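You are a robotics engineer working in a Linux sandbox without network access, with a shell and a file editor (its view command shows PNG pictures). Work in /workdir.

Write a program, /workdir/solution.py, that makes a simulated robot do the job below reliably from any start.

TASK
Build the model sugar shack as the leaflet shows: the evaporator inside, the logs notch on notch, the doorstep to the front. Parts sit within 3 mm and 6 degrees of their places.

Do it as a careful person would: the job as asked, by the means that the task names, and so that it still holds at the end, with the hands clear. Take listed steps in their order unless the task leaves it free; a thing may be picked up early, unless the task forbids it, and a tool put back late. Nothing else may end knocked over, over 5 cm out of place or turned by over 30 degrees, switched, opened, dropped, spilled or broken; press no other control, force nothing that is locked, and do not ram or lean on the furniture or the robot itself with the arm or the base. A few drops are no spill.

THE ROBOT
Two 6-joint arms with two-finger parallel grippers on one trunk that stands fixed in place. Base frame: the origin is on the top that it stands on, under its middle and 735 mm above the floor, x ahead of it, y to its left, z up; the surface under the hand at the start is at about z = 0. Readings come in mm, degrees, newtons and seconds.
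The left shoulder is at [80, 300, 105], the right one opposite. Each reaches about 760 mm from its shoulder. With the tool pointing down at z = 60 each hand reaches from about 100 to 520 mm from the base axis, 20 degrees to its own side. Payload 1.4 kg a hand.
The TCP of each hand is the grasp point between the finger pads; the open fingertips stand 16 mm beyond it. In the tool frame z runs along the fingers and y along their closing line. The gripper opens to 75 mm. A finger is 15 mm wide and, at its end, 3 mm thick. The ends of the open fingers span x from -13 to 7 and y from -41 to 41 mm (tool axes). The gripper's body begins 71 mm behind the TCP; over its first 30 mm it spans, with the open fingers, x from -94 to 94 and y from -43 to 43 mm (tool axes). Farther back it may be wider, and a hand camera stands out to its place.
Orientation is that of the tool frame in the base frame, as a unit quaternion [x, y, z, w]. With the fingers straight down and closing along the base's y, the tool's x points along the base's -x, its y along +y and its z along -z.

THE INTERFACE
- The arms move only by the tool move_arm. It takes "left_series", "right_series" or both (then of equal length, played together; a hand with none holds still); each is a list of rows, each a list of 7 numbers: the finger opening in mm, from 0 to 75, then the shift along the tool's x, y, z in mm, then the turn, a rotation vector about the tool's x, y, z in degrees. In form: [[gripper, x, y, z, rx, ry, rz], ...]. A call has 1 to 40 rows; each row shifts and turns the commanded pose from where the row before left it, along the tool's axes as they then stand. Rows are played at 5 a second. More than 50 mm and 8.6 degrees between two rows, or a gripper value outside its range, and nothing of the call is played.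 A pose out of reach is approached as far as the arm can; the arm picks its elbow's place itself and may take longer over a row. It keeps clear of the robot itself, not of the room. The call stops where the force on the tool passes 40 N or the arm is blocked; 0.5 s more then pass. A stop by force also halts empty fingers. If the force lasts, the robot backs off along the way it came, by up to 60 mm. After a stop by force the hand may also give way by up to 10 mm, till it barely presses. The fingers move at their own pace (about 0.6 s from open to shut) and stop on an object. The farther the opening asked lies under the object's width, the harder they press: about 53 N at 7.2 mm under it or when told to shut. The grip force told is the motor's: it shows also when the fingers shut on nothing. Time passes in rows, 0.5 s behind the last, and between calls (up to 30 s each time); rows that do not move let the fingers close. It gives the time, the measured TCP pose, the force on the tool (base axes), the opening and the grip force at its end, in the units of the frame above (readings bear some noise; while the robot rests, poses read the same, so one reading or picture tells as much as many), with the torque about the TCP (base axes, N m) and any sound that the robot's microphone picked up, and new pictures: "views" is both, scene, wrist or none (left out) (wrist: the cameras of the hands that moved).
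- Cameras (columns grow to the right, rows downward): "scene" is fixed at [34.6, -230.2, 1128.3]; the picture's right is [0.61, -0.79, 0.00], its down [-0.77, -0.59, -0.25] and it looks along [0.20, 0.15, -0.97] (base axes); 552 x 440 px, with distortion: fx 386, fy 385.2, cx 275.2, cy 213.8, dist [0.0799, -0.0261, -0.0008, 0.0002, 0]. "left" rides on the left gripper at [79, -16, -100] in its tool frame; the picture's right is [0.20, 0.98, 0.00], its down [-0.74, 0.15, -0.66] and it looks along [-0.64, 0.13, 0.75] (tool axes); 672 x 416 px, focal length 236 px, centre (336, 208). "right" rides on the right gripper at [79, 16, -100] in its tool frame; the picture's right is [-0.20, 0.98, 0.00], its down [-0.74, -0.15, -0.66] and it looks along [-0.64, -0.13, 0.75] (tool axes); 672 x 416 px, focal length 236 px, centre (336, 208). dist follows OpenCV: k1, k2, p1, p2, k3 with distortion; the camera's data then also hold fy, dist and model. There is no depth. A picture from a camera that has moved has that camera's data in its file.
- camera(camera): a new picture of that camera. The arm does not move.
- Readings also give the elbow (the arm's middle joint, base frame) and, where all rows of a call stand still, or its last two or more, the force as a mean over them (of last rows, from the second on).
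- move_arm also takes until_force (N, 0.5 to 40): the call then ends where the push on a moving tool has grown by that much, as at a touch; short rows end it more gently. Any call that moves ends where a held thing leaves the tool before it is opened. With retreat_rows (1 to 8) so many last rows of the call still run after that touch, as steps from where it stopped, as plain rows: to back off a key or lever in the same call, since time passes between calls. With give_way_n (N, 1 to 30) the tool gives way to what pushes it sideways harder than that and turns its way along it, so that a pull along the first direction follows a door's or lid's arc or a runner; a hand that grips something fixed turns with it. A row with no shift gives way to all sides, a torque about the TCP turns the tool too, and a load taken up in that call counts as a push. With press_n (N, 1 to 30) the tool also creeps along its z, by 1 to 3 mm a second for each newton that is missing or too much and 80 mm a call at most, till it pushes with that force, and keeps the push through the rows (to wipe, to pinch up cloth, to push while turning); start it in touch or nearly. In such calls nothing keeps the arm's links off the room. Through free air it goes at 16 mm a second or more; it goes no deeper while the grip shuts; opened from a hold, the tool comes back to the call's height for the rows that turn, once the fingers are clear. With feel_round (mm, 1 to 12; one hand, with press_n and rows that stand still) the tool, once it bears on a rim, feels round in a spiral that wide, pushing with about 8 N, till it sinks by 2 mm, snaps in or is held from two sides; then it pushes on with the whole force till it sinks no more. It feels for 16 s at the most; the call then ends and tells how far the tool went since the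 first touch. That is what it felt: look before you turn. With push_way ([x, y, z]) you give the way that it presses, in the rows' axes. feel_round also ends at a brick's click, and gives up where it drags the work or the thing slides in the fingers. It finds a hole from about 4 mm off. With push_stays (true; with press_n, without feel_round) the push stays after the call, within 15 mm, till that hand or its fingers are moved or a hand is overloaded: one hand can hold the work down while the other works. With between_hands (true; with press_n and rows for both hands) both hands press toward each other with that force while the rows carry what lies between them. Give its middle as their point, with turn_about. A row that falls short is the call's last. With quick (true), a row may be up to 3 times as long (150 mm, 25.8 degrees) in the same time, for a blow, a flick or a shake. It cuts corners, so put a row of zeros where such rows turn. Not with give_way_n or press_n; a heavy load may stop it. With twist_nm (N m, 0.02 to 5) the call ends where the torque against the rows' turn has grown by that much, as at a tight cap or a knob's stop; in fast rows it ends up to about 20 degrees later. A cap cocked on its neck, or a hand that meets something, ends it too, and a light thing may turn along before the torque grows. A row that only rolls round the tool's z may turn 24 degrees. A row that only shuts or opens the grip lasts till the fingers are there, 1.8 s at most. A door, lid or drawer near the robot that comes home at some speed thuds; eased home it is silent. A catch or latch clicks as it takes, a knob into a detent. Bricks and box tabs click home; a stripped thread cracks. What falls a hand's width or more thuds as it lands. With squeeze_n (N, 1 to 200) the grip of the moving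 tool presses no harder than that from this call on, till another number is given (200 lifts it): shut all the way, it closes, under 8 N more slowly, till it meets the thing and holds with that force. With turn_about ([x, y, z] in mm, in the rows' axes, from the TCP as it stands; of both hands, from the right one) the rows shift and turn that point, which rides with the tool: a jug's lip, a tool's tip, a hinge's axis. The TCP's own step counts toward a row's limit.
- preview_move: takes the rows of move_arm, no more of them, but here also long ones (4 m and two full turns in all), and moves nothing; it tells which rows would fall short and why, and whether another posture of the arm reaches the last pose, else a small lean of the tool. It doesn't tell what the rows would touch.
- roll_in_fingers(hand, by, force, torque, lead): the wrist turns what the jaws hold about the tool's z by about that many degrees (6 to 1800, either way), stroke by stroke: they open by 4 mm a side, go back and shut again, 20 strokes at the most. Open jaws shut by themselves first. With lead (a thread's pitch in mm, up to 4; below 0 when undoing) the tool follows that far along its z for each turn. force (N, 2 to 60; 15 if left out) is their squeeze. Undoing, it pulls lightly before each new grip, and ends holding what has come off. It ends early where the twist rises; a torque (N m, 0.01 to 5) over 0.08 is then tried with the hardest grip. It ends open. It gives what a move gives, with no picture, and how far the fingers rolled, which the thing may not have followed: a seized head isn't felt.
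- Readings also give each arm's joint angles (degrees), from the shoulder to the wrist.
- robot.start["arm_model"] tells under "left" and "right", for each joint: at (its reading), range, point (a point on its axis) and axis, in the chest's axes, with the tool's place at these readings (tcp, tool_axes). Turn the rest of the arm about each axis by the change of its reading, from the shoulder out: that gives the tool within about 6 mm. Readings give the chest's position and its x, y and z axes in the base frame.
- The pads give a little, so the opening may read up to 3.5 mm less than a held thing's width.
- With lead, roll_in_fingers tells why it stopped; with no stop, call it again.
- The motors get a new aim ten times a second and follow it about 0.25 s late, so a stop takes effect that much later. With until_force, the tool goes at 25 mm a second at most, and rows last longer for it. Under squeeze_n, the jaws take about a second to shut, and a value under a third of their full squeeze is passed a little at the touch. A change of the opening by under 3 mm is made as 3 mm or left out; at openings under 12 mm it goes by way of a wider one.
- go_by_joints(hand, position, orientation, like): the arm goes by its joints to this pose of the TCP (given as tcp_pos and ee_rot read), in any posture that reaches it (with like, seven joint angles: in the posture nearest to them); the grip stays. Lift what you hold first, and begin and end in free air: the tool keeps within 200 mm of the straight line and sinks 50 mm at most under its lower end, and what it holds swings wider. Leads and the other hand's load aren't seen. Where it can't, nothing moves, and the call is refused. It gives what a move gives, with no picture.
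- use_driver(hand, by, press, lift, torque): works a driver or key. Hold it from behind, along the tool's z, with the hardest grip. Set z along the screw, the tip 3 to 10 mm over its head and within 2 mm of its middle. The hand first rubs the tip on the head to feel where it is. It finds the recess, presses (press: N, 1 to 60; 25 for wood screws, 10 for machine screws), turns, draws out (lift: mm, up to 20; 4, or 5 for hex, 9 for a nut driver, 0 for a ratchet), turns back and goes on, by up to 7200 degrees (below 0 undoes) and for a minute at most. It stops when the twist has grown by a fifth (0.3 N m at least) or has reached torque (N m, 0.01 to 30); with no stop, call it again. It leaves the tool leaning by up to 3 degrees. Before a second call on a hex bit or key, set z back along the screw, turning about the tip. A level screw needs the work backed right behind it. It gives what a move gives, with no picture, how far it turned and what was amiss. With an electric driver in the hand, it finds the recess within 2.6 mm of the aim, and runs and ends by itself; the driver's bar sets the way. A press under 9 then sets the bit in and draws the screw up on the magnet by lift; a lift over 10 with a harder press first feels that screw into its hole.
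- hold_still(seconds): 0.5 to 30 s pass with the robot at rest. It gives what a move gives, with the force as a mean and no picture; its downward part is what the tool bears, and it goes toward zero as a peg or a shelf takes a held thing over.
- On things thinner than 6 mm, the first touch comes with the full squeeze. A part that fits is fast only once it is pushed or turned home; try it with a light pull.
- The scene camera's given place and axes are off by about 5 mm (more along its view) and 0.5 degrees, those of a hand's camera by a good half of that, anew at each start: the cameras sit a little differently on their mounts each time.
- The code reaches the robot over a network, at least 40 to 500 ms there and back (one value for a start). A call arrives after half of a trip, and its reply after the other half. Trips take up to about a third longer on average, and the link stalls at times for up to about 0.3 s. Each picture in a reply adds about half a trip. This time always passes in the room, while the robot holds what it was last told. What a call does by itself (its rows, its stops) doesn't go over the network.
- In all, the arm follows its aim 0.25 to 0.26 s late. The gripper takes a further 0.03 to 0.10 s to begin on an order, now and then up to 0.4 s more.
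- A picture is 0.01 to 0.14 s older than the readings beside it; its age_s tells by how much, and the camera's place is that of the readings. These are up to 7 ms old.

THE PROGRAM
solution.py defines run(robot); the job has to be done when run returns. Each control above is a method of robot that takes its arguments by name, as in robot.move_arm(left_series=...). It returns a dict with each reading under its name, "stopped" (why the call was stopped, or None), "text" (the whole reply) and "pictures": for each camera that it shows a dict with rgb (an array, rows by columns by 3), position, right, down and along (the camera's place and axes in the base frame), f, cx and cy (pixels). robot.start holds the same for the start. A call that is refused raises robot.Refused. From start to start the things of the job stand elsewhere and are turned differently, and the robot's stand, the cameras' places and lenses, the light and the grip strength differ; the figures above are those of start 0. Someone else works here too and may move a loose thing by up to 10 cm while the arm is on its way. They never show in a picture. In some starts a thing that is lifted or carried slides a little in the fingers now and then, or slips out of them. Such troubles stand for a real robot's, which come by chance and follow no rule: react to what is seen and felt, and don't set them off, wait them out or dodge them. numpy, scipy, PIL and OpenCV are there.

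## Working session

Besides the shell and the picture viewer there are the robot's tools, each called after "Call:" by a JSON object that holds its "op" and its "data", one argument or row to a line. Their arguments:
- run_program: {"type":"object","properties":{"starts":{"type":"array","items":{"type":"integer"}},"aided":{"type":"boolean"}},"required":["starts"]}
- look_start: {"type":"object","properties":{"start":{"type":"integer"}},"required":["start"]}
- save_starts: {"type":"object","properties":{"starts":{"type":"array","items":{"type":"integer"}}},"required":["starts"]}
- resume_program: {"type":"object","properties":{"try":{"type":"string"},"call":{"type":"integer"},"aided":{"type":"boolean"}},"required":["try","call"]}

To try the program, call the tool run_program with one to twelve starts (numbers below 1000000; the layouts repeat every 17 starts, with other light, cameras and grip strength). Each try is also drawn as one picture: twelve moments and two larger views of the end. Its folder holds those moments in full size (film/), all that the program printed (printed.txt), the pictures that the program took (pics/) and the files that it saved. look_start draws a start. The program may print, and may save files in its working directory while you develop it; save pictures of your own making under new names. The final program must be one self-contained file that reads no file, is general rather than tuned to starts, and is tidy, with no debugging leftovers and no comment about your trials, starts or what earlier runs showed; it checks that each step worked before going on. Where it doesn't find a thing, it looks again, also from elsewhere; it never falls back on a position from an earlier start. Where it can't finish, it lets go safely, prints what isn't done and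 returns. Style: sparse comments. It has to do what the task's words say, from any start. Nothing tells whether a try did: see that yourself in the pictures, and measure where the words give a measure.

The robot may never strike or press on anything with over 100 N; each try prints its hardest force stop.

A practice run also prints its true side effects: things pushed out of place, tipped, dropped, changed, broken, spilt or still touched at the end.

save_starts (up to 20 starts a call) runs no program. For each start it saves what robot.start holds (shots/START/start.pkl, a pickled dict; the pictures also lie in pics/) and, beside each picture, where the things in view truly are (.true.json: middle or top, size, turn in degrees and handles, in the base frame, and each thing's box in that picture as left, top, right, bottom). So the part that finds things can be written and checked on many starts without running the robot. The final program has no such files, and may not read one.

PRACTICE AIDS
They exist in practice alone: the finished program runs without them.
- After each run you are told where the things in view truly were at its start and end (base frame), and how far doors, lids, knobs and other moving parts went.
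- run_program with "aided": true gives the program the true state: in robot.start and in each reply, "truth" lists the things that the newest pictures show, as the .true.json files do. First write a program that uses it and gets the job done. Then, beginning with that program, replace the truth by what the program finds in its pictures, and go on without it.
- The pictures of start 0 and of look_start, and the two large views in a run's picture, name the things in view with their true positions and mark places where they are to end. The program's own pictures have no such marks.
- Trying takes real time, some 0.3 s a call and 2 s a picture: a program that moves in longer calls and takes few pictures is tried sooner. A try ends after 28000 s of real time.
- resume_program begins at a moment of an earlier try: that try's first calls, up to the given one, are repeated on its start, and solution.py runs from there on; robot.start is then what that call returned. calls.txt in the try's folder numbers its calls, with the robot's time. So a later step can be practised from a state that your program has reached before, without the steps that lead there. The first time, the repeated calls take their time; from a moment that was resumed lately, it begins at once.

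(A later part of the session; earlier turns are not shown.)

View /tmp/ends035.png

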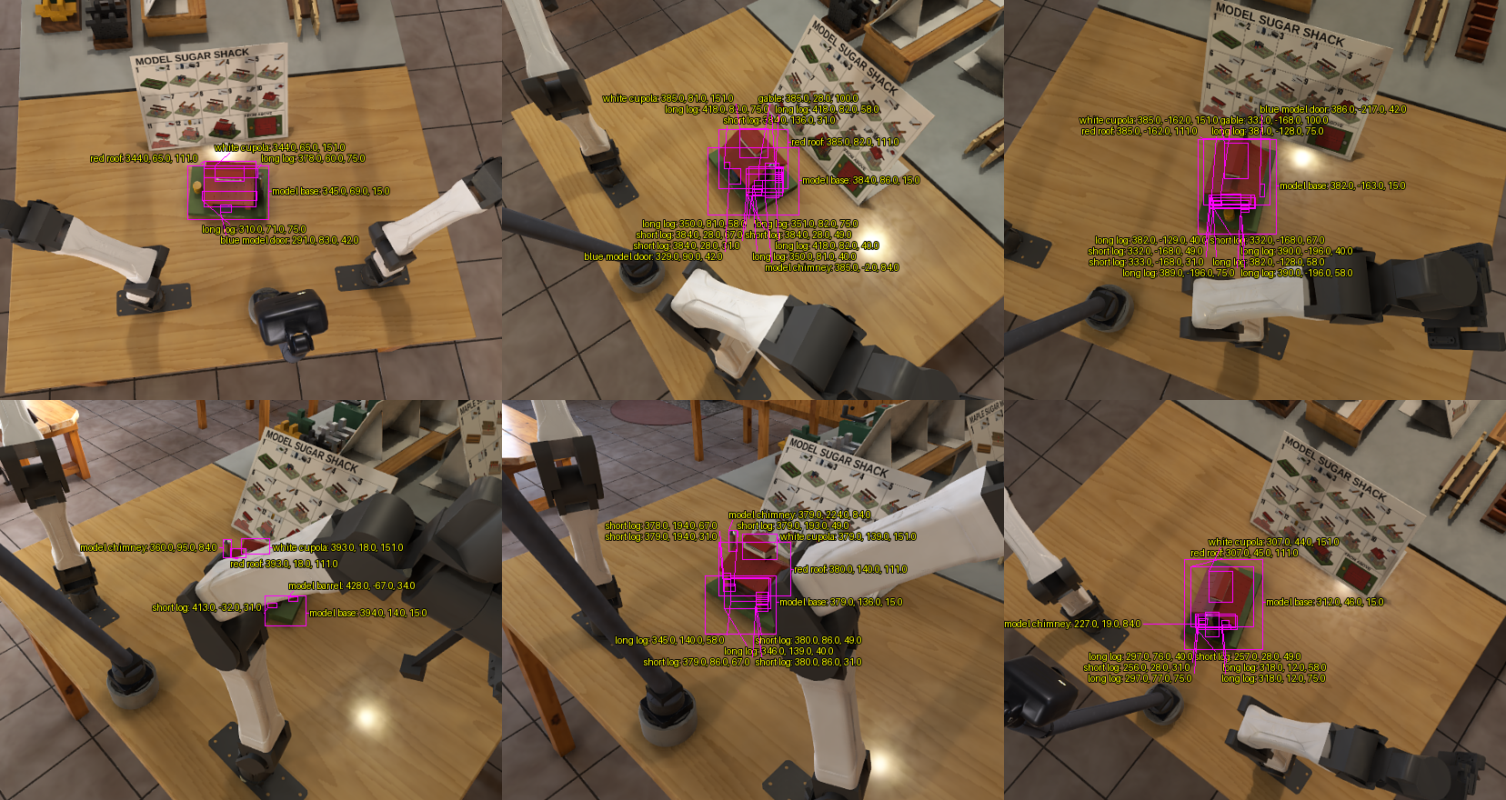

